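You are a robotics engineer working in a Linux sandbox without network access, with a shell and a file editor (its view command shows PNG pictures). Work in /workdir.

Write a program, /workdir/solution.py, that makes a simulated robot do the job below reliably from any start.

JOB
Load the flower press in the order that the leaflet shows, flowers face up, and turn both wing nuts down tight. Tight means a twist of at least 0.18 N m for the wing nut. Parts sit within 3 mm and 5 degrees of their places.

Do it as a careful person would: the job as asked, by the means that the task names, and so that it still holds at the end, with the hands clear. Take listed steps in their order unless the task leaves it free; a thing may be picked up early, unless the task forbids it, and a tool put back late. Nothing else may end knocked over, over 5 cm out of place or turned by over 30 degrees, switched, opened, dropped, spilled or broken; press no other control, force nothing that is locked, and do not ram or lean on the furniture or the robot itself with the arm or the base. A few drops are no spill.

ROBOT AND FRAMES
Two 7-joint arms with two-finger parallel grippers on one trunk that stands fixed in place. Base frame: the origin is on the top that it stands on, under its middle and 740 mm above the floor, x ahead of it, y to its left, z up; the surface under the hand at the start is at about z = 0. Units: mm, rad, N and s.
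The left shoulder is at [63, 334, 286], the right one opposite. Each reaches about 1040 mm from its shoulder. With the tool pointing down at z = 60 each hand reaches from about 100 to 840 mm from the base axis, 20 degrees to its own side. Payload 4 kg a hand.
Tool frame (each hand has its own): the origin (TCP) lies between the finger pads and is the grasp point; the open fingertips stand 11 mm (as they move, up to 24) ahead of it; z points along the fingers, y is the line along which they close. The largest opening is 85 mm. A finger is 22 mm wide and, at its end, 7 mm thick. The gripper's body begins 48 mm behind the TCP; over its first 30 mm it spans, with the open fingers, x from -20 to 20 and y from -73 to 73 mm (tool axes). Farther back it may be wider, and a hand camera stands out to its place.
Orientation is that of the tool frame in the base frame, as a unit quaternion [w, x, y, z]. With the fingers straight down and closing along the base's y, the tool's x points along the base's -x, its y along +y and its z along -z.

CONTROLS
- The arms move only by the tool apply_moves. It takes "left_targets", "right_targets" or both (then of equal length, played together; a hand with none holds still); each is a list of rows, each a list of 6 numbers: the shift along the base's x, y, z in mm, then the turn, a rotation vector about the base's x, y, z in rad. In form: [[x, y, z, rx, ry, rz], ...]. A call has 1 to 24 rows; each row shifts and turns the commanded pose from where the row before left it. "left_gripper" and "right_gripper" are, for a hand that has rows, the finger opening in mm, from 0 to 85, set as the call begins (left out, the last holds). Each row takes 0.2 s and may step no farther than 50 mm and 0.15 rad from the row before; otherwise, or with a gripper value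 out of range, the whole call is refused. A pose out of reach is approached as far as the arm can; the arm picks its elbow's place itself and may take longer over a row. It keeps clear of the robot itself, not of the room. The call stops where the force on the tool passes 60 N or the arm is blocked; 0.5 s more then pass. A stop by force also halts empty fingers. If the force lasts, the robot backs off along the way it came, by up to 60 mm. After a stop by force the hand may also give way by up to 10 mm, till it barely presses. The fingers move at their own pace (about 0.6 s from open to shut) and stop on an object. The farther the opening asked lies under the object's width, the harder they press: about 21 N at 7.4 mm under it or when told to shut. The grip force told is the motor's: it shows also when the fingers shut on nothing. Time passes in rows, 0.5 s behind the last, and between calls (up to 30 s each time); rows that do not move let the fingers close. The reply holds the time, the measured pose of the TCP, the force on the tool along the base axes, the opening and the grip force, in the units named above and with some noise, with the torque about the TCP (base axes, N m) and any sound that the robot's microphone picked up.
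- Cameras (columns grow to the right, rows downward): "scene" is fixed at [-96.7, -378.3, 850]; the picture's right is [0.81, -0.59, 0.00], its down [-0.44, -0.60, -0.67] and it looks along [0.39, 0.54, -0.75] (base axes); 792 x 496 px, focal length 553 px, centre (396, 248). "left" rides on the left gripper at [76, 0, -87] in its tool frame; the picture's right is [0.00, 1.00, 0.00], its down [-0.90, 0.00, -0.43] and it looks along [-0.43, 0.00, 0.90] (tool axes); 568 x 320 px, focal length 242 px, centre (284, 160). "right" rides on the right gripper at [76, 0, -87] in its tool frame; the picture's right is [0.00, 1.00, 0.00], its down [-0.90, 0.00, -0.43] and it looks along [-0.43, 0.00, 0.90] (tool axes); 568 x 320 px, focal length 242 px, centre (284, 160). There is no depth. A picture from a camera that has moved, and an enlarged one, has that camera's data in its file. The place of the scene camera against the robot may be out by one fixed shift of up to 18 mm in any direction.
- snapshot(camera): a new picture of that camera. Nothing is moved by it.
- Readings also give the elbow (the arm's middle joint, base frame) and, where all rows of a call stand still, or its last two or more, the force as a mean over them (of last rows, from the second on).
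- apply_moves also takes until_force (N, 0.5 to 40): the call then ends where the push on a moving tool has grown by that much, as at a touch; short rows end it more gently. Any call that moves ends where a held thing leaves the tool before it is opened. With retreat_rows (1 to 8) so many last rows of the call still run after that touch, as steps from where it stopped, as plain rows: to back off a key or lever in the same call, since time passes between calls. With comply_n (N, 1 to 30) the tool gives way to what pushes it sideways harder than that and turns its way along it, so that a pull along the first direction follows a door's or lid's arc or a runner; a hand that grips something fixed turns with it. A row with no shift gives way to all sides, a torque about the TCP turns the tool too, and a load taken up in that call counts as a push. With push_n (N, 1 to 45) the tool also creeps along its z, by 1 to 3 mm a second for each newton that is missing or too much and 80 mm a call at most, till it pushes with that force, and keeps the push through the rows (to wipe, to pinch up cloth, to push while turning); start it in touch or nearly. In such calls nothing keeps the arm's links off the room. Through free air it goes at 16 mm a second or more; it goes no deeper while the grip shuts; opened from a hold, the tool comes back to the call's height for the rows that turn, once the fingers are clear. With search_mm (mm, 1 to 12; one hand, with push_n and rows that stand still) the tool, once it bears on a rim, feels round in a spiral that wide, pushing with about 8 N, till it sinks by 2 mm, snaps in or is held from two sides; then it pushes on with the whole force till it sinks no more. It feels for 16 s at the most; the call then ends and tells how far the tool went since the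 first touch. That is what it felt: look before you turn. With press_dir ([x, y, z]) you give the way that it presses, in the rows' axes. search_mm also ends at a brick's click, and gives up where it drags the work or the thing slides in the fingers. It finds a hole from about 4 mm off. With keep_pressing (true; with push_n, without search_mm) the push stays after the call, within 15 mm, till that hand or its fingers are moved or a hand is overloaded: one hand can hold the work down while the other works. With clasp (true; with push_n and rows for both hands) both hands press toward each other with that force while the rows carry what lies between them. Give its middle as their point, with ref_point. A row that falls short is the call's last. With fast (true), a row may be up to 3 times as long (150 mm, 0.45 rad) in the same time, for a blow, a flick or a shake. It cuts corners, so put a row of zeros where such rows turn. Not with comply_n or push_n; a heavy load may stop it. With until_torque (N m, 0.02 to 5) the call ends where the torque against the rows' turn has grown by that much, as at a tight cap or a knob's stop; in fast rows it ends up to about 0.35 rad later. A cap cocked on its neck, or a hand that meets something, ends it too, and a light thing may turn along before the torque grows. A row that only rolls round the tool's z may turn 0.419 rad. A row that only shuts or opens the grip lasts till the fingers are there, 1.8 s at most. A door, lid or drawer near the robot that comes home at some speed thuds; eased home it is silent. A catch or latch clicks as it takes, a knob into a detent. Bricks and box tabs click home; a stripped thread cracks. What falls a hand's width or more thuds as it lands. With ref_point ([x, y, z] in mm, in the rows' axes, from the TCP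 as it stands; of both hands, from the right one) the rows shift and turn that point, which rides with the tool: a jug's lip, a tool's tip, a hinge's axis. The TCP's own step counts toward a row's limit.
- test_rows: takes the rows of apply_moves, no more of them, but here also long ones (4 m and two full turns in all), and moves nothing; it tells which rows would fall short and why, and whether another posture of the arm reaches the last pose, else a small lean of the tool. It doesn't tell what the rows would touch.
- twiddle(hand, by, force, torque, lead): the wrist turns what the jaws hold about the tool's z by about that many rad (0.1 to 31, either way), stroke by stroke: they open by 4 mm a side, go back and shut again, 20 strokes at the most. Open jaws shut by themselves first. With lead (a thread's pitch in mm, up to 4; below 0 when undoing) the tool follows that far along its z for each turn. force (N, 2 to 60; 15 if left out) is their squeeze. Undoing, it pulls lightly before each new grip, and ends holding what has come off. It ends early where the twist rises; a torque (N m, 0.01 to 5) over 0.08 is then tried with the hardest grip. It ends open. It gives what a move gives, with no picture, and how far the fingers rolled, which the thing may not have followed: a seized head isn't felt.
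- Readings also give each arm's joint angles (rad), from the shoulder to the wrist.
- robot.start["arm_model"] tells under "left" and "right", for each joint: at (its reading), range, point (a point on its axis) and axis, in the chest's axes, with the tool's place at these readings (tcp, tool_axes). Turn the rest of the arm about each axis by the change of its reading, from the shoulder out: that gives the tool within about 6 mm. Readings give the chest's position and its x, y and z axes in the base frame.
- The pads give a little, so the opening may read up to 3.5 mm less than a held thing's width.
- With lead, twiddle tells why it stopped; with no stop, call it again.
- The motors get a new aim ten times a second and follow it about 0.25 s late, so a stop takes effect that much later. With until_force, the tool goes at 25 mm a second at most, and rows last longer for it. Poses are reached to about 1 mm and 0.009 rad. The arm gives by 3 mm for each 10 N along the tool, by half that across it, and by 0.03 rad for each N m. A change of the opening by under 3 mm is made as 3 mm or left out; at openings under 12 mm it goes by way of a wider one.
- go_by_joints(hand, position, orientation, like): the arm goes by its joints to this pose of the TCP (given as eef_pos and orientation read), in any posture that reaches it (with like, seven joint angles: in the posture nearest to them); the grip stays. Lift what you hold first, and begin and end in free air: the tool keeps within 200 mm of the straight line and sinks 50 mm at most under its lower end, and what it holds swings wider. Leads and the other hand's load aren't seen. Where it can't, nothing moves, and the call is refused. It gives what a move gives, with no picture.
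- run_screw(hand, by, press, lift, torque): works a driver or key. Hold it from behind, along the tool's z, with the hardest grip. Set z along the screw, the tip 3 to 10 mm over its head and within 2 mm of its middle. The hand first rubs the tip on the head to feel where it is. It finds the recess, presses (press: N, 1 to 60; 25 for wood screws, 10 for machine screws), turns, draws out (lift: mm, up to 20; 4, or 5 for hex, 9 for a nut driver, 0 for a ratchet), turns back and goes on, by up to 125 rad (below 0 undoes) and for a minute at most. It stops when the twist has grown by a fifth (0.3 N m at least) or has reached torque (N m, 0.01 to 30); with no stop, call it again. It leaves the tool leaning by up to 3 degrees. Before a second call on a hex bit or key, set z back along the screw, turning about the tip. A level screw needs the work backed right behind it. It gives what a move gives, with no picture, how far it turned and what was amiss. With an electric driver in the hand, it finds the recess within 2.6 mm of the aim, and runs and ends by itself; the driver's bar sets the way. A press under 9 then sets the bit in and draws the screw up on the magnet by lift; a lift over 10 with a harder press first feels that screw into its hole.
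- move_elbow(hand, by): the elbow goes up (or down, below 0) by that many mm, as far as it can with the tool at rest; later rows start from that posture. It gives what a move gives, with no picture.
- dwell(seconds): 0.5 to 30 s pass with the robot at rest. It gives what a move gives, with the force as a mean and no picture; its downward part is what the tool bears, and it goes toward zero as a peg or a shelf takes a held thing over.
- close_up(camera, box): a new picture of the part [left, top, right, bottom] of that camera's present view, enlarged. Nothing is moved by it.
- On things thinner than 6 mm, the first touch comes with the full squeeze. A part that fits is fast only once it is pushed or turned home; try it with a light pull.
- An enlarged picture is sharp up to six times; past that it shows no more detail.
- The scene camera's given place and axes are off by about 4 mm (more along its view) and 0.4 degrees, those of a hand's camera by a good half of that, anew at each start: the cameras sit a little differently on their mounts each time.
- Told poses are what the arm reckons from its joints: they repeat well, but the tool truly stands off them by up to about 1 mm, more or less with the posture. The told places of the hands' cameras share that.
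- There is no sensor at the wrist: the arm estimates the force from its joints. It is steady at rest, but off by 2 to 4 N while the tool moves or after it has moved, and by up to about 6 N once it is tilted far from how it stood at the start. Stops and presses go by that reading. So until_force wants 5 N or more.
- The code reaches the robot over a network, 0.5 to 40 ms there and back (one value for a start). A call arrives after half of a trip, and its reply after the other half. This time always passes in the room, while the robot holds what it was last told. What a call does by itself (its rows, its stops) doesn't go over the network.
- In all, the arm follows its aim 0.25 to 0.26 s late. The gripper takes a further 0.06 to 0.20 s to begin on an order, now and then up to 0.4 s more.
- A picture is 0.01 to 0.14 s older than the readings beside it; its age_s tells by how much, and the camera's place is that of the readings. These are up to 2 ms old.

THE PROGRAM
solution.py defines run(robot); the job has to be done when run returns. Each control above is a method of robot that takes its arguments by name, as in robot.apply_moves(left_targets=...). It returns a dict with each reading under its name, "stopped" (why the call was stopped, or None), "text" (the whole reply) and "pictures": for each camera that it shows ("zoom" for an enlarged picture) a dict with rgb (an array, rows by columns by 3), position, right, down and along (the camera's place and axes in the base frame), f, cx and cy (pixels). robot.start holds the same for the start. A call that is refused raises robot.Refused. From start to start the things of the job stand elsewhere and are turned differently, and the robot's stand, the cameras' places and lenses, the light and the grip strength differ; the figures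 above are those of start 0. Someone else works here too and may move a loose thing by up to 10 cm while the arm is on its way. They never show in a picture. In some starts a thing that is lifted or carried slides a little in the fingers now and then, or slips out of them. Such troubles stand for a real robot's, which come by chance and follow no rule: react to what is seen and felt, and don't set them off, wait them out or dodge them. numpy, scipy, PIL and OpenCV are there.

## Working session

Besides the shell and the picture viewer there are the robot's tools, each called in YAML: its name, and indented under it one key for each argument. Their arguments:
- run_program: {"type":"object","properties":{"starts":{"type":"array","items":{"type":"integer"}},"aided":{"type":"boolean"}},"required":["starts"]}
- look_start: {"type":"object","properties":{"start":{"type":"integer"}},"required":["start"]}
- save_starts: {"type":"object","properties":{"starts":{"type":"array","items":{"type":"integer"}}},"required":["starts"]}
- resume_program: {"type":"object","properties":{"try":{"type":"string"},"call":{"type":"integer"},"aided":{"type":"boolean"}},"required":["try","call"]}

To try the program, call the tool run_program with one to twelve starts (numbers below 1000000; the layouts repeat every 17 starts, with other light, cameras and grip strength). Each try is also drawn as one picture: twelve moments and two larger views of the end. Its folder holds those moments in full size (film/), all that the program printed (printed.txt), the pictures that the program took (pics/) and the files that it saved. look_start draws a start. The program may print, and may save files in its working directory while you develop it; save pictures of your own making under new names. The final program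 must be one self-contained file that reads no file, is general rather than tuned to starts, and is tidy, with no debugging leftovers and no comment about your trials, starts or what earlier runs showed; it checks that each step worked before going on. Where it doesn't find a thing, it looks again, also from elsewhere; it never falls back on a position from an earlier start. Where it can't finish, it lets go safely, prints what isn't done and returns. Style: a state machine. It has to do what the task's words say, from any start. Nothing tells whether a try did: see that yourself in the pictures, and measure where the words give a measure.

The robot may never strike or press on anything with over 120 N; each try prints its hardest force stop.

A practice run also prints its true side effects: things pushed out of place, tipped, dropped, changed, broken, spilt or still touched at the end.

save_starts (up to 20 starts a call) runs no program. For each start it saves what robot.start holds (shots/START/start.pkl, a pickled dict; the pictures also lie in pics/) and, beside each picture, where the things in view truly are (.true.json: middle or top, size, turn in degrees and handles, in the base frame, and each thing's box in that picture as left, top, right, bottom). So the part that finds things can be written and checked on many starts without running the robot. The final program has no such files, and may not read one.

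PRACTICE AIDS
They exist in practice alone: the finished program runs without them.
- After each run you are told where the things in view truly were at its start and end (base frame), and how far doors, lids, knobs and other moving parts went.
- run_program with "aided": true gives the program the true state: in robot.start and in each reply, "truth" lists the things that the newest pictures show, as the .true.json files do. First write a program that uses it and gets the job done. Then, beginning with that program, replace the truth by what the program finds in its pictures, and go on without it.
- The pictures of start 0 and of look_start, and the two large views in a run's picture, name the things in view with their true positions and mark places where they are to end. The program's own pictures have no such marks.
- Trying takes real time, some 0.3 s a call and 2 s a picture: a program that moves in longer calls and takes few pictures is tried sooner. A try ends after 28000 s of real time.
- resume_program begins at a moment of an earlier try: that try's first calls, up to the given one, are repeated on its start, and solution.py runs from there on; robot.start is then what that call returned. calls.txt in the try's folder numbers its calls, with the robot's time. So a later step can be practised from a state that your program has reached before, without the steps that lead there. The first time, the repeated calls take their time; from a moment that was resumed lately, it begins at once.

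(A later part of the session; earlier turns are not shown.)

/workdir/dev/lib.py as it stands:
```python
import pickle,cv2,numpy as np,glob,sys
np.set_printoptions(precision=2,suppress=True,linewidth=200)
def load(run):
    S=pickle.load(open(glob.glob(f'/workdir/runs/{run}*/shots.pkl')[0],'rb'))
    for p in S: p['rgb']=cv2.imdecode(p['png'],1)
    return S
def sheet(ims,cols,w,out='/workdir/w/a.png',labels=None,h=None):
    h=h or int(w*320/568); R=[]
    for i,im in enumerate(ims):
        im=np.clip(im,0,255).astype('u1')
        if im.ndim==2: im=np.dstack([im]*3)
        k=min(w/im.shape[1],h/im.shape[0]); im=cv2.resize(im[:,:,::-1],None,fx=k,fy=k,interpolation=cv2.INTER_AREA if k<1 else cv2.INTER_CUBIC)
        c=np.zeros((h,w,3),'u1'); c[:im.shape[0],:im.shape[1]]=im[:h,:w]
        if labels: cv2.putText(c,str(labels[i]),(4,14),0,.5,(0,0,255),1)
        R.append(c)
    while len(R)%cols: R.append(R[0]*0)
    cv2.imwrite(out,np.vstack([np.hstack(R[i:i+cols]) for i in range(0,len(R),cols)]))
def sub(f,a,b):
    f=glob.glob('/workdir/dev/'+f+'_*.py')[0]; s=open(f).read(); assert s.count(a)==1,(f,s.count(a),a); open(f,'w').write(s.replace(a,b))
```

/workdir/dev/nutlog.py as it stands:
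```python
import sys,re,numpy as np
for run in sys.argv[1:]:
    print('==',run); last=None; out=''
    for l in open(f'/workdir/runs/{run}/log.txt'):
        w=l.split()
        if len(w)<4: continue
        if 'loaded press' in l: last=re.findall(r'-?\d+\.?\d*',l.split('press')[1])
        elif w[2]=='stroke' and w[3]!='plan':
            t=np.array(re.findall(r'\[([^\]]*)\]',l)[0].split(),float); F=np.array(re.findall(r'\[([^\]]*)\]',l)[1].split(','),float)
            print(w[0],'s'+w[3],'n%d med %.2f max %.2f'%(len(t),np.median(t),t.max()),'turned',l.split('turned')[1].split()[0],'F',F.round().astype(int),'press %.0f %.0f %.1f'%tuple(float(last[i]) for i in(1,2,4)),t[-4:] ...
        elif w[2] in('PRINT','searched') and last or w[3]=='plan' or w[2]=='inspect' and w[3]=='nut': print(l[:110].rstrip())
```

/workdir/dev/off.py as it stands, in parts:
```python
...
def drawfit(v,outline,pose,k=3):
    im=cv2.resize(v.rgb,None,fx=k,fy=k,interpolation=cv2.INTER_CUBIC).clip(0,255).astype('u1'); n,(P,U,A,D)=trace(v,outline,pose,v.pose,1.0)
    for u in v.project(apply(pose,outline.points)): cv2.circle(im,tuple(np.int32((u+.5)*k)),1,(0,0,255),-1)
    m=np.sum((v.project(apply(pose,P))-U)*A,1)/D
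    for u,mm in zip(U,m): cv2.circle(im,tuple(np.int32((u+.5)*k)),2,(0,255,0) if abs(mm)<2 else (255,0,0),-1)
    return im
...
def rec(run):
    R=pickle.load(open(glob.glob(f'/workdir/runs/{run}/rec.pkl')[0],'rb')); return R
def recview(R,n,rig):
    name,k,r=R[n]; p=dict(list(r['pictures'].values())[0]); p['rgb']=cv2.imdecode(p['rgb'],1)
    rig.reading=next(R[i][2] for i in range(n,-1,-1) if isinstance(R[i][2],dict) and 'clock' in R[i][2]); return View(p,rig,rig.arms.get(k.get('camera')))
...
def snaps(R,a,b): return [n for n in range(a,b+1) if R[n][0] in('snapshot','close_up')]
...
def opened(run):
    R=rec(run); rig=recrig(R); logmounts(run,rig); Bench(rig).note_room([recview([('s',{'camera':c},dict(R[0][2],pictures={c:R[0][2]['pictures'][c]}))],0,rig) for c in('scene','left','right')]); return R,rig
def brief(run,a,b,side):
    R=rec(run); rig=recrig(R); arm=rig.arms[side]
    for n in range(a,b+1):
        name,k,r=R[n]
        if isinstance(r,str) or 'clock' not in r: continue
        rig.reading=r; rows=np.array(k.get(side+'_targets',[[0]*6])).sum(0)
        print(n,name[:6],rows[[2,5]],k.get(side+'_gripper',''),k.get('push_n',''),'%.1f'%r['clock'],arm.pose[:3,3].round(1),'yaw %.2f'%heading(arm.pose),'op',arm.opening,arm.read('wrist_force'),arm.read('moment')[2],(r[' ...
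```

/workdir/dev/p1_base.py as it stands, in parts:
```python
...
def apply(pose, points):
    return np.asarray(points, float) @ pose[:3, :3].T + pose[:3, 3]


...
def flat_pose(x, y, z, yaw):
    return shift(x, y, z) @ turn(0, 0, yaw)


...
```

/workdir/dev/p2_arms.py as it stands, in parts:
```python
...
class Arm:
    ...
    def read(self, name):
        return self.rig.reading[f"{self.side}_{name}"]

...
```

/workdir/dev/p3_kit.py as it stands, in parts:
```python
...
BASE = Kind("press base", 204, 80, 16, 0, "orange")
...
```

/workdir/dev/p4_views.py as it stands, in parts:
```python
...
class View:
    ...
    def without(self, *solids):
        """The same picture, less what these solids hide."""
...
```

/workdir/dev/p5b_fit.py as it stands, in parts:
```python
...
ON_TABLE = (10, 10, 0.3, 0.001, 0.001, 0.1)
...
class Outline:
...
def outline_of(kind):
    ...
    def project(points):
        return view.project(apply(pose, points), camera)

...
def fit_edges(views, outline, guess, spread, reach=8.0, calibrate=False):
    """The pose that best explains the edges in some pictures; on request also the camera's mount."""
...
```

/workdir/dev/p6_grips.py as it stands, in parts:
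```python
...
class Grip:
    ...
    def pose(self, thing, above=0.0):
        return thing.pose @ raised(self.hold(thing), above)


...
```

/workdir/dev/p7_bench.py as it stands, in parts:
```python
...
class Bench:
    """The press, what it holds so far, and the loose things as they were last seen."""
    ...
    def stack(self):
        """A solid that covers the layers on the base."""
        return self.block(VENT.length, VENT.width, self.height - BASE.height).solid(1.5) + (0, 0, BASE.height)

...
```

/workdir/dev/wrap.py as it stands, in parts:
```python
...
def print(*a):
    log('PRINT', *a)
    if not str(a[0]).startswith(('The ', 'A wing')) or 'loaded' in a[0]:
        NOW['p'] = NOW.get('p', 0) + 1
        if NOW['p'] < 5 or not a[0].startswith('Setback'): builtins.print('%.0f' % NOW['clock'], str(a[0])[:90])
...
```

```bash
cd /workdir && python3 dev/nutlog.py 019_start0 019_start4 019_start11 | awk '/ s[0-9]+ n/{split($0,a,"press "); split(a[2],b," "); d=(b[1]-x)^2+(b[2]-y)^2+(b[3]-t)^2; x=b[1];y=b[2];t=b[3]; if(d<5 && $0!~/\] press.*\[/) next} {print}' | cut -c1-125 | head -60
```

```text
== 019_start0
 470  512 stroke plan 0.00 2.09 -1
 472  513 stroke plan 0.00 1.83 -1
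497 s0 n10 med 0.04 max 0.11 turned -0.01 F [ 0 -5 12] press 190 177 134.1 
 730  750 PRINT Setback: the right hand was stopped: stopped in row 1 (right hand): the held thing left the to
 765  792 PRINT Setback: the right hand was stopped: stopped in row 1 (right hand): the held thing left the to
796 s10 n4 med 0.38 max 0.58 turned 0.00 F [-3 -9 27] press 192 181 135.2 [0.27 0.35 0.4  0.58]
 798  826 PRINT Setback: the right hand was stopped: stopped in row 1 (right hand): the held thing left the to
822 s10 n1 med 0.41 max 0.41 turned 0.22 F [-5 -1 18] press 203 196 122.5 [0.41]
 824  857 PRINT Setback: the right hand was stopped: stopped in row 1 (right hand): the held thing left the to
847 s10 n1 med 0.40 max 0.40 turned 0.23 F [-4  1 17] press 217 208 109.6 [0.4]
 856  892 inspect nut 0.79 [243.79 132.64  48.33]
 856  892 PRINT A wing nut is tight.
 873  910 stroke plan 1.45 1.83 1
 891  942 searched [ 0.01 -1.38 -7.44] 0.33, 1.082, 0.302, 1.117, 0.309]
902 s0 n9 med 0.01 max 0.14 turned 0.00 F [ 0  1 12] press 220 217 114.9 
947 s2 n9 med 0.01 max 0.10 turned 0.05 F [-5 -8 27] press 218 214 111.9 
995 s4 n9 med -0.02 max 0.00 turned 0.04 F [ -2 -10  26] press 216 215 109.4 
1044 1083 PRINT Setback: the right hand was stopped: stopped in row 1 (right hand): the held thing left the to
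1081 1125 PRINT Setback: the right hand was stopped: stopped in row 1 (right hand): the held thing left the to
1116 s6 n9 med 0.01 max 0.07 turned -0.00 F [ -2 -13  27] press 214 219 108.3 
1118 1167 PRINT Setback: the right hand was stopped: stopped in row 1 (right hand): the held thing left the to
1135 1187 PRINT Setback: the right hand falls short by 59 mm
1171 1228 PRINT Setback: the right hand was stopped: stopped in row 1 (right hand): the held thing left the to
1206 s6 n9 med -0.02 max 0.03 turned 0.00 F [ -2 -11  26] press 213 221 107.4 
1209 1269 PRINT Setback: the right hand was stopped: stopped in row 1 (right hand): the held thing left the to
1244 1307 PRINT Setback: the right hand was stopped: stopped in row 1 (right hand): the held thing left the to
1271 s6 n1 med 0.28 max 0.28 turned 0.06 F [ 0 -4 16] press 209 220 103.6 
1280 1345 inspect nut 0.83 [189.93 299.21  49.1 ]
1280 1345 PRINT A wing nut is tight.
1285 1353 PRINT The press is loaded and both wing nuts are tight.
== 019_start4
 341  378 stroke plan 0.00 0.00 -1
398 s0 n22 med 0.24 max 0.38 turned -0.00 F [ 1  5 13] press 378 -32 100.8 [0.19 0.1  0.12 0.27]
459 s1 n26 med 0.23 max 0.36 turned 0.00 F [-3  6 26] press 381 -33 100.5 
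501 s2 n17 med 0.20 max 0.38 turned 0.00 F [-3  6 26] press 382 -34 100.3 [0.05 0.05 0.17 0.27]
576 s4 n17 med 0.17 max 0.38 turned 0.00 F [-3  9 27] press 383 -35 100.0 [ 0.25  0.23  0.15 -0.04]
662 s6 n18 med 0.19 max 0.38 turned 0.00 F [-3  9 25] press 385 -38 99.7 [0.38 0.23 0.02 0.38]
733 s8 n14 med 0.17 max 0.42 turned 0.00 F [-4  8 27] press 387 -39 99.3 [0.21 0.19 0.08 0.29]
 735  652 PRINT Setback: the left hand was stopped: stopped in row 1 (left hand): the held thing left the tool
835 s9 n16 med 0.17 max 0.40 turned -0.00 F [-4  7 28] press 389 -40 98.8 [ 0.13  0.24  0.13 -0.02]
 837  742 PRINT Setback: the left hand was stopped: stopped in row 1 (left hand): the held thing left the tool
904 s9 n21 med 0.20 max 0.42 turned 0.00 F [-4  8 26] press 391 -40 98.4 [0.39 0.33 0.15 0.42]
924 s10 n3 med 0.46 max 0.58 turned 0.09 F [-4  8 25] press 397 -37 92.9 [0.46 0.46 0.58]
 933  827 inspect nut 0.81 [ 401.57 -118.89   48.46]
 933  827 PRINT A wing nut is tight.
 950  846 stroke plan 0.00 0.26 1
 968  879 searched [-5.42  0.77 -5.14]  0.405, 1.477, 0.22, 1.784, -1.862]
992 s0 n15 med 0.17 max 0.22 turned 0.00 F [ 3 -2 12] press 394 -35 93.6 
1049 s1 n24 med 0.24 max 0.40 turned 0.00 F [-5  7 26] press 395 -36 93.5 [0.19 0.22 0.02 0.25]
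1089 s2 n17 med 0.25 max 0.37 turned 0.00 F [-4  7 26] press 395 -36 93.2 [0.25 0.06 0.16 0.13]
1127 s3 n17 med 0.21 max 0.38 turned 0.00 F [-3  4 24] press 396 -36 93.0 [0.16 0.29 0.16 0.21]
1178 s4 n21 med 0.24 max 0.39 turned 0.00 F [-4  3 28] press 396 -37 92.8 [0.31 0.15 0.34 0.17]
1238 s5 n25 med 0.23 max 0.37 turned 0.00 F [-3  5 26] press 397 -38 92.4 [0.28 0.24 0.24 0.06]
1296 s6 n25 med 0.24 max 0.39 turned 0.00 F [-5  3 24] press 397 -38 92.2 [0.14 0.16 0.28 0.13]
1353 s7 n24 med 0.26 max 0.42 turned 0.00 F [-2  7 25] press 397 -39 91.9 [0.16 0.16 0.12 0.08]
1516 s10 n21 med 0.23 max 0.41 turned 0.00 F [-4  6 26] press 399 -40 91.0 [0.23 0.2  0.12 0.15]
1518 1220 PRINT Setback: the left hand was stopped: stopped in row 1 (left hand): the held thing left the tool
1593 s10 n25 med 0.31 max 0.40 turned 0.00 F [-5  6 26] press 400 -41 90.7 [0.1  0.33 0.31 0.36]
1609 s11 n1 med 0.61 max 0.61 turned 0.00 F [-4  5 26] press 398 -41 90.5 [0.61]
```

```bash
cd /workdir && for s in 0 3 4 11 14; do grep -e ' post 0' -e 'nut down' -e searched runs/019_start$s/log.txt | cut -c1-95; done; echo;  grep -B7 -A3 -m1 searched runs/019_start14/log.txt | cut -c1-120;  grep -v -e STATE -e ' hold ' -e survey runs/019_start15/log.txt | awk '$2>=110 && $2<=330' | cut -c1-125
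```

```text
 478  516 post 0.96 [245.98 118.61  59.59] [-1.29  0.83  0.59]
 485  521 nut down [-0.13 -0.22 -3.49] [1.6, 0.4, 0.4]
 883  920 post 0.97 [189.77 283.98  60.85] [0.35 1.72 1.85]
 890  925 nut down [ 0.18  0.65 -0.75] [-0.5, 0.3, 4.1]
 891  942 searched [ 0.01 -1.38 -7.44] 0.33, 1.082, 0.302, 1.117, 0.309]
 316  350 post 0.97 [336.23 -15.42  59.77] [-0.32  1.4   0.77]
 321  354 nut down [-0.21 -0.   -2.9 ] [2.0, 0.2, 0.9]
 870  765 post 0.97 [321.75 147.5   59.82] [ 0.3  -1.11  0.82]
 877  770 nut down [-0.5   0.06 -2.51] [0.4, -1.5, 1.1]
 351  387 post 0.97 [ 392.86 -109.89   59.82] [0.06 0.89 0.82]
 358  392 nut down [-0.06  0.12 -3.37] [2.5, 1.6, 1.9]
 960  856 post 0.95 [393.53  41.14  58.77] [-0.21 -0.53 -0.23]
 967  862 nut down [0.46 0.57 0.15] [2.6, 2.1, 1.9]
 968  879 searched [-5.42  0.77 -5.14]  0.405, 1.477, 0.22, 1.784, -1.862]
 328  353 post 0.97 [334.03 -91.26  60.65] [0.57 0.12 1.65]
 334  357 nut down [-0.4   0.1  -3.53] [-1.7, 0.9, -0.3]
 305  321 post 0.96 [356.99  68.25  59.93] [-0.73  1.11  0.93]
 312  326 nut down [-0.69 -0.63 -4.16] [0.8, 1.5, -2.7]
 715  714 post 0.97 [376.53 225.88  59.59] [-0.55  1.95  0.59]
 722  719 nut down [-1.12  1.05 -1.26] [-0.2, 2.1, 5.2]
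 723  736 searched [-4.05 -2.76 -6.46] 004, 0.178, 1.161, 0.688]

 704  704 hold 0.94 0.00 0.42 [-0.19  0.    0.    0.    0.    0.01]
 704  704 STATE bring_nut
 704  704 stroke plan 0.00 1.83 1
 711  712 loaded press 0.96 [370.37 144.21   0.  ] 85.19
 715  714 post 0.97 [376.53 225.88  59.59] [-0.55  1.95  0.59]
 716  714 hold 0.89 0.00 0.28 [-0.19  0.    0.    0.   -0.   -0.01]
 722  719 nut down [-1.12  1.05 -1.26] [-0.2, 2.1, 5.2]
 723  736 searched [-4.05 -2.76 -6.46] 004, 0.178, 1.161, 0.688]
right_elbow: [262.9, -41.9, 515.9]
right joints allow a turn about the tool's z of: [4.189, -2.618]
the right tool went since the first touch: [-2.6, -3.7, -5.3]
  82  111 measure vent card 0.92 0.17 [ 371.39 -157.8    13.7 ] [78.59  0.35] moved [-0.44 -1.14  3.7 ]
  82  111 pick 1.40 24 3.14 0 68
  85  113 measure vent card 0.91 0.17 [ 371.25 -157.72   13.63] [78.59  0.31] moved [-0.14  0.08 -0.06]
  88  116 down 0.14 0.88
 101  132 press 0.97 0.26 [123.02  58.41  -0.1 ] 138.93
 108  139 over [ 0.42 -0.44 62.53  0.46 -0.29  0.58]
 109  140 STOP apply_moves stopped in row 3 (right hand): the force on the tool changed by as much as was asked; the commande
 109  140 in 10.01 [-0.25 -0.32 59.97  0.41 -0.14  0.01] [1.7, 0.0, 0.3]
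 110  140 PRINT Setback: the vent card rests on a post
 116  145 press 0.99 0.26 [122.65  57.62  -0.23] 138.80
 121  149 over [ 0.12  0.12 63.72  0.04  0.2  -0.  ]
 122  150 in 0.27 [ 0.49  0.23 50.03 -0.07 -0.87 -0.01] [2.2, -1.2, 1.6]
 123  150 PRINT Setback: the vent card rests on a post
 128  153 press 0.98 0.26 [122.8   57.66  -0.09] 138.94
 135  159 over [ 0.27 -0.64 63.77 -0.62  0.11 -0.04]
 136  160 in 0.24 [-0.14  0.52 50.24  0.44 -0.   -0.04] [-0.6, 0.5, 0.2]
 138  162 seat -0.36 -4.26 [1.1, 0.9, -0.4]
 141  164 inspect 0.92 True [-1.27  0.61  1.37 -0.   -0.   -0.  ]
 141  164 PRINT The vent card is in the press.
 141  164 choose violet blotter [212.51 371.36  10.  ] True 1.37 right -12 0 0.35 68
 148  171 measure violet blotter 0.86 0.17 [213.93 377.9   13.37] [122.76   0.49] moved [-0.23 -0.21  3.37]
 148  171 pick 1.37 -24 0 0.35 68
 151  174 measure violet blotter 0.86 0.16 [214.16 378.03  13.4 ] [122.75   0.05] moved [0.23 0.13 0.03]
 155  178 down 0.33 0.76
 159  183 STOP apply_moves stopped in row 7 (right hand): the held thing left the tool; the commanded pose is now the measure
 159  183 PRINT Setback: the right hand was stopped: stopped in row 7 (right hand): the held thing left the tool; the command
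 168  193 choose violet blotter [137.83 266.49  10.  ] False 2.89 right -24 0 0.35 68
 177  206 measure violet blotter 0.94 0.27 [133.2  255.54   1.84] [82.34  1.82] moved [-0.59 -0.58 -8.16]
 177  206 pick 3.54 -24 0 0.20 68
 180  208 measure violet blotter 0.88 0.15 [133.26 255.56   1.57] [82.33  0.72] moved [ 0.06  0.02 -0.27]
 182  210 down -0.04 0.41
 186  215 STOP apply_moves stopped in row 4 (right hand): the held thing left the tool; the commanded pose is now the measure
 186  215 PRINT Setback: the right hand was stopped: stopped in row 4 (right hand): the held thing left the tool; the command
 196  226 choose violet blotter [177.63 225.17  10.  ] True 1.79 right -24 0 0.20 68
 205  239 measure violet blotter 0.88 0.16 [176.   214.27   2.2 ] [84.38  2.89] moved [-0.05 -0.96 -7.8 ]
 205  239 pick 2.16 -12 0 0 68
 208  241 measure violet blotter 0.88 0.12 [176.13 214.24   2.36] [84.45  2.26] moved [ 0.14 -0.03  0.16]
 210  244 down -0.37 0.87
 212  247 STOP apply_moves stopped in row 5 (right hand): the held thing left the tool; the commanded pose is now the measure
 212  247 PRINT Setback: the right hand was stopped: stopped in row 5 (right hand): the held thing left the tool; the command
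 221  256 choose violet blotter [174.96 224.34  10.  ] True 2.95 right -24 0 0.20 68
 230  269 measure violet blotter 0.88 0.16 [173.83 215.1    2.51] [85.46  2.83] moved [ 0.42 -0.58 -7.49]
 230  269 pick 3.01 -24 0 0 68
 233  271 measure violet blotter 0.88 0.13 [173.9  215.1    2.32] [85.53  2.34] moved [ 0.08 -0.   -0.19]
 236  274 down 0.28 0.78
 238  278 STOP apply_moves stopped in row 5 (right hand): the held thing left the tool; the commanded pose is now the measure
 238  278 PRINT Setback: the right hand was stopped: stopped in row 5 (right hand): the held thing left the tool; the command
 239  278 STOP apply_moves stopped in row 1 (right hand): the held thing left the tool; the commanded pose is now the measure
 246  285 choose violet blotter [175.52 221.64  10.  ] True 4.35 right 0 0 0.20 63
 255  298 measure violet blotter 0.88 0.13 [174.48 211.34   2.38] [85.3   2.29] moved [-0.54 -1.64 -7.62]
 258  302 STOP apply_moves stopped in row 5 (right hand): the force on the tool changed by as much as was asked; the commande
 259  305 drag [-39.83   3.27  -0.  ] [-35.92   3.64  -2.9 ] [6.0, -0.5, 7.6]
 263  308 PRINT Setback: the right hand falls short by 29 mm
 271  316 choose violet blotter [145.14 225.93  10.  ] True 1.80 right -24 0 0.20 68
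 280  328 measure violet blotter 0.91 0.22 [142.8  215.07   1.95] [85.43  1.43] moved [-0.57 -0.92 -8.05]
 280  328 pick 2.24 -24 0 0.20 68
```

```bash
cd /workdir
grep -A0 -e ' hold ' runs/019_start15/log.txt | awk '$2>=175 && $2<=280' | cut -c1-100; grep -e PRINT -e 'choose [a-z]' runs/019_start15/log.txt | awk '$2>=328 && $2<=560' | cut -c1-100; cat > /tmp/v.py <<'E'
exec(open('/workdir/dev/off.py').read())
R=rec('019_start15')
for n in (155,156,157,159,183,184,186,211,212,237,238): r=R[n][2]; print(n,R[n][0],len(R[n][1].get('right_targets',[])),r.get('right_eef_pos'),r.get('right_opening'),r.get('right_grip_force'),r.get('right_wrist_force'))
R,rig=opened('019_start15'); ims=[]
for a,b in ((156,158),(170,177),(183,185),(206,208),(330,380),(560,600)):
    n=snaps(R,a,b)[-1]; ims.append(recview(R,n,rig).rgb)
sheet(ims,3,520)
E
python3 /tmp/v.py
```

```text
 158  181 hold 0.99 0.39 0.71 [-0.49  0.03 -0.53  0.   -0.   -0.  ]
 185  214 hold 0.96 0.50 1.09 [-0.74  0.04 -0.66  0.   -0.   -0.01]
 306  353 PRINT The violet blotter is in the press.
 306  353 choose felt pad [362.84 474.43  10.  ] True 1.87 left -24 0 0.20 68
 348  401 PRINT Setback: the felt pad rests on a post
 363  414 PRINT Setback: the felt pad rests on a post
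 377  425 PRINT Setback: the felt pad rests on a post
 391  435 PRINT Setback: the felt pad rests on a post
 405  447 PRINT Setback: the felt pad rests on a post
 419  458 PRINT Setback: the felt pad rests on a post
 437  473 PRINT Setback: the felt pad does not lie in its place
 447  486 choose felt pad [113.69  72.41  10.  ] True 3.68 right 24 3.14 0.35 68
 478  524 PRINT Setback: the right hand falls short by 47 mm
 490  540 choose felt pad [ 99.61 101.62  10.  ] True 3.42 right 24 3.14 0.35 68
155 apply_moves 5 [230.8, 352.4, 31.3] 68.8 0.1 [1.1, -1.4, 0.5]
156 apply_moves 1 [230.8, 352.2, 31.2] 54.0 31.0 [1.6, -1.4, 0.4]
157 apply_moves 4 [230.8, 351.2, 106.6] 54.0 31.0 [0.8, -1.5, -1.0]
159 apply_moves 7 [163.9, 202.3, 205.1] 0.0 24.6 [2.0, -0.8, 1.2]
183 apply_moves 1 [129.3, 227.8, 22.5] 54.0 30.7 [1.6, -0.5, 0.0]
184 apply_moves 5 [129.4, 227.3, 109.8] 54.0 30.5 [1.3, 0.5, 0.7]
186 apply_moves 7 [135.2, 163.4, 112.9] 0.0 24.8 [-0.1, -0.1, 0.4]
211 apply_moves 1 [174.5, 202.0, 21.5] 54.0 30.7 [-0.9, 0.1, 2.1]
212 apply_moves 5 [174.2, 202.3, 108.1] 0.0 13.6 [2.7, -1.0, 0.8]
237 apply_moves 1 [171.6, 191.0, 21.7] 54.0 30.6 [1.1, 0.6, 1.8]
238 apply_moves 5 [171.5, 191.4, 108.6] 13.3 2.8 [1.7, 1.7, -0.5]
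```

View /workdir/w/a.png

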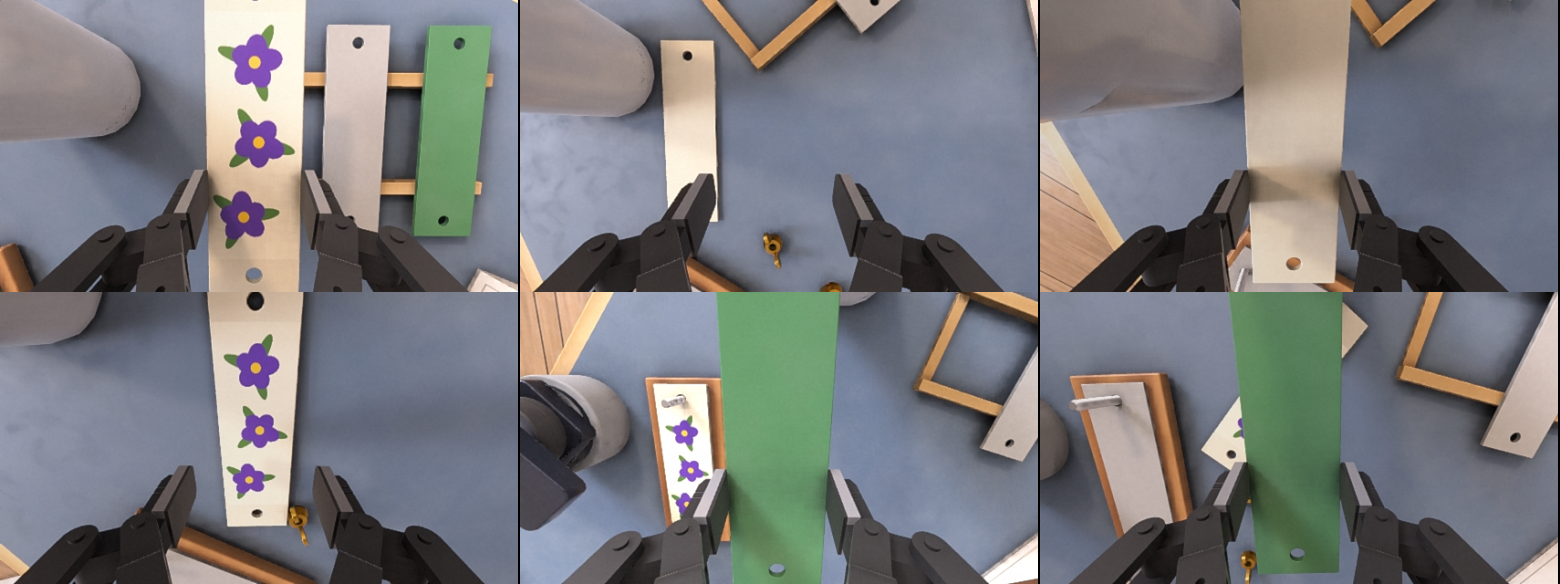

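```bash
cd /workdir && for r in runs/01[789]_*; do awk -v r=$r '/STATE/{st=$4} $3=="hold" && $6>1.8 {print substr(r,6), st, $0}' $r/log.txt | grep -v thread_layer | cut -c1-110; done | head -24; echo; grep -v STATE runs/019_start15/log.txt | awk '$2>=372 && $2<=426' | cut -c1-110; for r in runs/01[789]_*; do echo -n "$(basename $r):$(grep -c 'STATE pick' $r/log.txt)/$(awk '/STATE/{st=$4} /PRINT.*(left the|left th)/ && st!="turn_nut"{n++} END{print n+0}' $r/log.txt) "; done
```

```text
017_start0 bring_layer  144  167 hold 0.92 0.26 3.37 [-0.05 -0.15 -1.34  0.   -0.02  0.  ]
017_start0 bring_layer  238  270 hold 0.91 0.47 2.73 [ 0.15  0.01  0.85 -0.    0.02  0.  ]
017_start0 bring_layer  278  325 hold 0.85 0.36 2.69 [ 0.28 -0.11  1.09 -0.    0.02  0.  ]
017_start15 bring_layer  104  137 hold 0.98 0.13 6.09 [-0.19  0.2  -2.04 -0.   -0.04 -0.01]
017_start15 bring_layer  301  306 hold 0.91 0.50 2.17 [-0.24  0.33 -0.75 -0.   -0.01 -0.  ]
017_start15 bring_layer  343  339 hold 0.95 0.50 2.11 [-0.77  0.59 -0.41  0.   -0.02 -0.  ]
017_start15 bring_layer  429  436 hold 0.95 0.13 6.68 [-0.41 -0.4  -1.79  0.   -0.05 -0.  ]
017_start15 pick  460  472 hold 0.96 0.47 1.84 [ 1.56  0.91 -0.65  0.    0.    0.  ]
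017_start15 bring_layer  469  485 hold 0.94 0.43 17.49 [-0.25 -0.35 -4.13 -0.   -0.14 -0.  ]
017_start15 pick  506  527 hold 0.96 0.48 5.39 [ 1.78  0.34 -1.99  0.   -0.04 -0.  ]
017_start15 bring_layer  601  644 hold 0.89 0.16 6.09 [ 0.2  -0.36 -1.49  0.   -0.05 -0.  ]
017_start15 pick  716  783 hold 0.98 0.44 1.83 [ 1.75  0.31 -1.2   0.    0.    0.  ]
017_start15 bring_layer  723  794 hold 1.00 0.46 2.75 [-0.76 -0.35  1.05 -0.    0.02 -0.  ]
017_start15 bring_layer  725  795 hold 0.96 0.44 5.75 [ 0.11  0.09 -1.65 -0.   -0.04 -0.  ]
017_start15 pick  768  845 hold 0.90 0.34 2.52 [ 1.67 -1.14 -0.28  0.    0.    0.01]
017_start15 pick  851  954 hold 0.96 0.33 1.88 [ 0.76  0.14 -0.88  0.   -0.01  0.  ]
017_start15 bring_layer 1023 1180 hold 0.92 0.40 7.84 [-0.16 -0.01 -2.1   0.    0.06  0.  ]
017_start15 pick 1103 1288 hold 0.90 0.37 7.38 [ 4.84  0.14 -0.66  0.   -0.    0.05]
017_start15 pick 1144 1342 hold 0.92 0.36 3.14 [ 0.15 -0.4  -1.08 -0.    0.02  0.  ]
017_start15 pick 1184 1391 hold 0.90 0.36 8.68 [ 4.33  0.62 -0.45 -0.    0.    0.06]
018_start0 pick  117  143 hold 0.95 0.28 2.22 [ 1.33  0.73 -0.05  0.   -0.   -0.01]
018_start14 pick   73   99 hold 0.89 0.33 2.14 [ 0.73  1.24 -1.54 -0.    0.01 -0.  ]
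018_start14 pick  105  131 hold 0.90 0.20 1.86 [ 0.37  0.87 -1.44  0.    0.   -0.  ]
018_start15 bring_layer   93  128 hold 0.98 0.54 4.13 [-0.34 -0.32 -0.5  -0.   -0.04 -0.  ]

 323  373 down -0.52 1.00
 326  376 hold 0.90 0.52 2.13 [-1.98  0.38 -0.09  0.   -0.01 -0.  ]
 336  391 hold 0.98 0.46 2.24 [ 0.51 -0.06 -0.74 -0.    0.02 -0.  ]
 339  394 hold 0.93 0.51 0.84 [ 0.06 -0.05  0.42 -0.   -0.   -0.  ]
 339  394 press 0.93 0.26 [121.35  58.02  -0.03] 139.49
 342  397 hold 0.99 0.51 0.54 [-0.38  0.32 -0.31  0.   -0.    0.  ]
 346  400 over [-0.32 -0.56 63.24  0.05  0.07  0.18]
 347  401 STOP apply_moves stopped in row 3 (left hand): the force on the tool changed by as much as was asked
 347  401 in 8.56 [-0.14 -0.15 58.54  0.05  0.07  0.18] [-0.7, 0.4, -0.2]
 348  401 hold 0.91 0.52 2.78 [ 0.21 -0.4   1.13  0.   -0.02 -0.01]
 348  401 PRINT Setback: the felt pad rests on a post
 352  405 hold 0.87 0.54 2.32 [ 1.24  0.2  -0.2   0.    0.02  0.  ]
 354  407 hold 0.84 0.49 0.92 [-0.78 -0.11 -0.34 -0.   -0.01  0.  ]
 354  407 press 0.96 0.14 [120.25  58.67  -0.28] 139.64
 357  410 hold 0.99 0.48 0.85 [-0.64  0.29 -0.57  0.   -0.    0.  ]
 361  413 over [ 0.24 -0.31 64.61  0.34  0.16  0.45]
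 362  414 STOP apply_moves stopped in row 3 (left hand): the force on the tool changed by as much as was asked
 362  414 in 9.36 [-0.03 -0.09 59.41  0.47 -0.13  0.31] [-3.8, -0.8, 2.1]
 363  414 hold 0.96 0.47 0.97 [-0.19  0.04  0.25  0.   -0.01 -0.  ]
 363  414 PRINT Setback: the felt pad rests on a post
 366  416 hold 0.88 0.53 2.05 [ 1.67 -0.23  0.74  0.    0.01 -0.  ]
 368  418 hold 0.96 0.48 1.51 [-1.23 -0.01 -0.71  0.   -0.01  0.  ]
 368  418 press 1.00 0.13 [120.74  58.46  -0.19] 139.56
 371  421 hold 1.00 0.48 0.42 [-0.3   0.18 -0.21  0.   -0.    0.  ]
 375  424 over [-0.03 -0.22 63.37 -0.23 -0.96 -0.03]
 376  425 STOP apply_moves stopped in row 3 (left hand): the force on the tool changed by as much as was asked
 376  425 in 9.35 [-0.55 -0.32 59.42  0.03 -0.2  -0.37] [-1.0, -0.4, 2.2]
 377  425 hold 0.87 0.50 0.21 [-0.01 -0.09  0.03  0.   -0.   -0.  ]
 377  425 PRINT Setback: the felt pad rests on a post
017_start0:6/0 017_start11:16/0 017_start14:1/0 017_start15:24/0 018_start0:19/1 018_start11:12/0 018_start14:17/0 018_start15:12/0 018_start3:15/0 018_start4:23/3 019_start0:11/2 019_start11:20/1 019_start14:8/0 019_start15:11/5 019_start3:9/0 019_start4:10/0 
```

```bash
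cd /workdir && grep -v STATE runs/019_start15/log.txt | awk '$2>=460 && $2<=476' | cut -c1-110; for s in "0 325 365" "3 195 215" "4 180 190" "0 290 297"; do set -- $s; echo == $1; grep -v -e STATE -e survey runs/019_start$1/log.txt | awk -v a=$2 -v b=$3 '$2>=a && $2<=b' | grep -e ' in ' -e over -e PRINT -e press -e 'pick' -e 'hold.* 0\.[0-9]* [2-9]' | cut -c1-100; done; cat > /tmp/v.py <<'E'
exec(open('/workdir/dev/off.py').read())
ims=[];L=[]
for run,ns in (('019_start15',((346,348),(430,434),(435,437))),('019_start4',((160,172),)),('019_start0',((255,262),(285,300)))):
    R,rig=opened(run)
    for a,b in ns:
        n=snaps(R,a,b)[-1]; ims.append(recview(R,n,rig).rgb); L.append(f'{run} {n}')
sheet(ims,3,520,labels=L)
E
python3 /tmp/v.py
```

```text
 422  461 hold 0.76 0.51 3.72 [ 0.39 -0.35 -1.33  0.    0.03 -0.  ]
 424  462 hold 0.89 0.58 0.82 [0.71 0.09 0.19 0.   0.01 0.  ]
 424  462 press 1.00 0.15 [120.84  58.37  -0.38] 139.56
 427  465 hold 0.99 0.50 1.42 [-1.18  0.23 -0.72  0.   -0.01  0.  ]
 431  468 over [-0.25 -0.12 63.65  0.15  0.32  0.21]
 432  469 in 0.55 [-0.32 -0.01 50.52  0.1   0.11 -0.3 ] [-1.4, 0.0, 1.6]
 433  469 hold 0.87 0.56 2.44 [-3.11 -0.02  0.16  0.   -0.01 -0.  ]
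 434  471 seat 0.07 -5.20 [-1.8, -0.3, 2.1]
 437  473 inspect 0.77 True [-3.48  3.18  4.73 -0.    0.   -0.  ]
 437  473 PRINT Setback: the felt pad does not lie in its place
== 0
 290  330 press 0.85 0.57 [194.86 173.1    0.03] 133.68
 293  332 hold 0.85 0.20 2.48 [ 0.41  0.68  2.44  0.   -0.    0.  ]
 297  335 over [-0.25  0.41 63.09  0.14  0.22  0.6 ]
 298  336 STOP apply_moves stopped in row 3 (right hand): the force on the tool changed by as much a
 298  336 in 12.08 [ 0.14  0.02 62.08 -0.17  0.09  0.48] [2.0, -0.5, -1.5]
 299  336 hold 0.96 0.16 2.74 [-0.69 -0.72 -2.58 -0.    0.   -0.  ]
 299  336 PRINT Setback: the daisy blotter rests on a post
 304  341 press 0.93 0.52 [195.24 173.16   0.1 ] 133.56
 307  343 hold 0.87 0.20 3.24 [ 0.33  0.69  2.61  0.   -0.01  0.  ]
 311  346 over [-0.13  0.25 64.24 -0.23  0.09 -0.51]
 312  348 STOP apply_moves stopped in row 3 (right hand): the force on the tool changed by as much a
 312  348 in 5.54 [ 0.66 -0.5  55.53  0.29 -0.24 -0.14] [1.4, 0.1, -1.2]
 313  348 PRINT Setback: the daisy blotter rests on a post
 325  365 press 0.97 0.61 [194.15 173.12   0.15] 134.22
== 3
 166  200 press 0.88 0.13 [327.46  64.01   0.34] 95.49
 171  206 over [-0.03 -0.3  64.29  0.03  0.02  0.13]
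 172  207 STOP apply_moves stopped in row 3 (left hand): the force on the tool changed by as much as
 172  207 in 8.89 [-0.23 -0.06 58.89  0.15  0.13  0.13] [-0.2, -0.8, -0.9]
 173  207 PRINT Setback: the felt pad rests on a post
 178  213 press 0.91 0.20 [327.63  63.97   0.12] 95.52
== 4
 173  189 press 0.51 0.59 [377.23 -31.56   0.38] 101.28
 173  189 PRINT Setback: the press is not where it was
== 0
 260  296 press 0.60 0.57 [195.03 172.99   0.07] 133.53
 260  296 PRINT Setback: the press is not where it was
```

View /workdir/w/a.png

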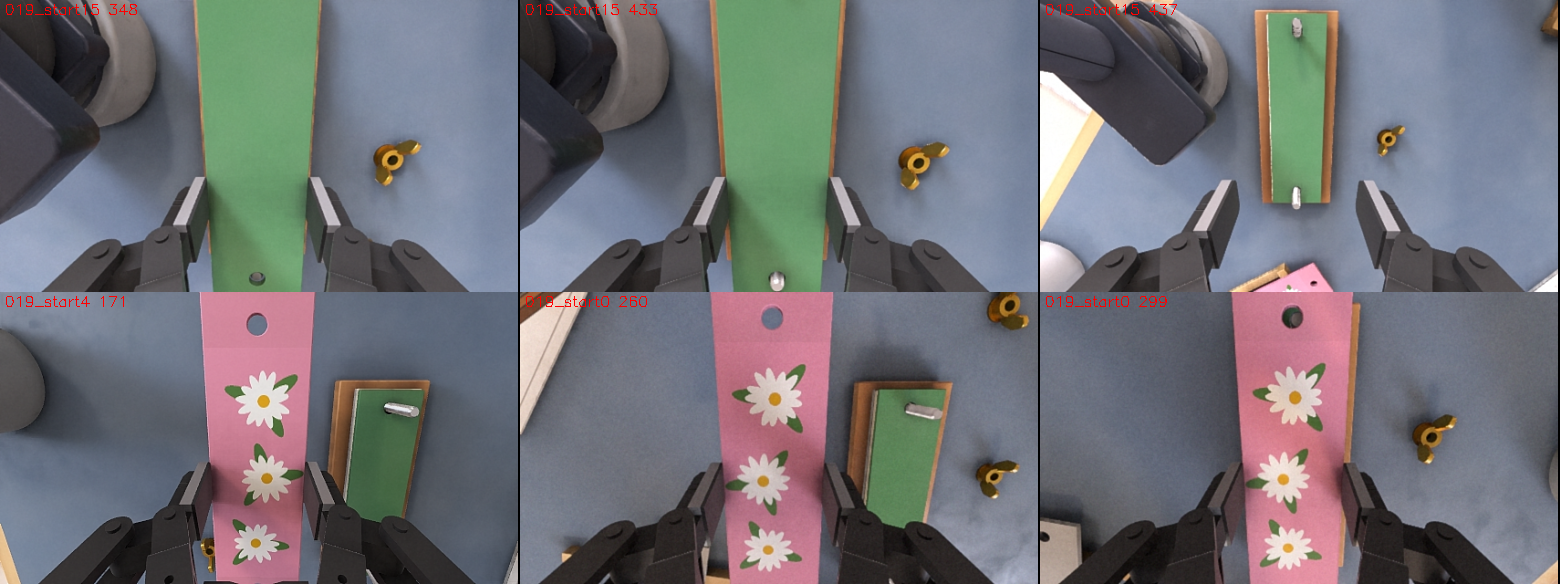

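```bash
cd /workdir && cat > /tmp/v.py <<'E'
exec(open('/workdir/dev/off.py').read())
ims=[];L=[]
for run,a,b,p in (('019_start4',165,173,(377,-30,0,np.radians(101))),('019_start0',252,260,(194,173,0,np.radians(134)))):
    R,rig=opened(run); b_=Bench(rig); b_.press=flat_pose(*p); b_.layers=3
    V=[recview(R,n,rig) for n in snaps(R,a,b)[-2:]]
    V=[v.without(b_.stack()) for v in V]
    F=fit_edges(V,outline_of(BASE),b_.press,ON_TABLE); print(F.support,F.doubt,F.pose[:3,3])
    for v in V:
        im=drawfit(v,outline_of(BASE),F.pose,3); im=im*(0.75+0.25*cv2.resize(v.free,None,fx=3,fy=3)[...,None])*1.3; u=v.project(apply(F.pose,outline_of(BASE).points)).mean(0)*3
        x=int(np.clip(u[0]-230,0,1704-460)); ims.append(im[220:960,x:x+460])
sheet(ims,4,390,h=630)
E
python3 /tmp/v.py
```

```text
0.7954545454545454 0.6576269982766667 [377.24 -31.73   0.08]
0.5777777777777777 0.5672107279335167 [195.05 173.     0.09]
```

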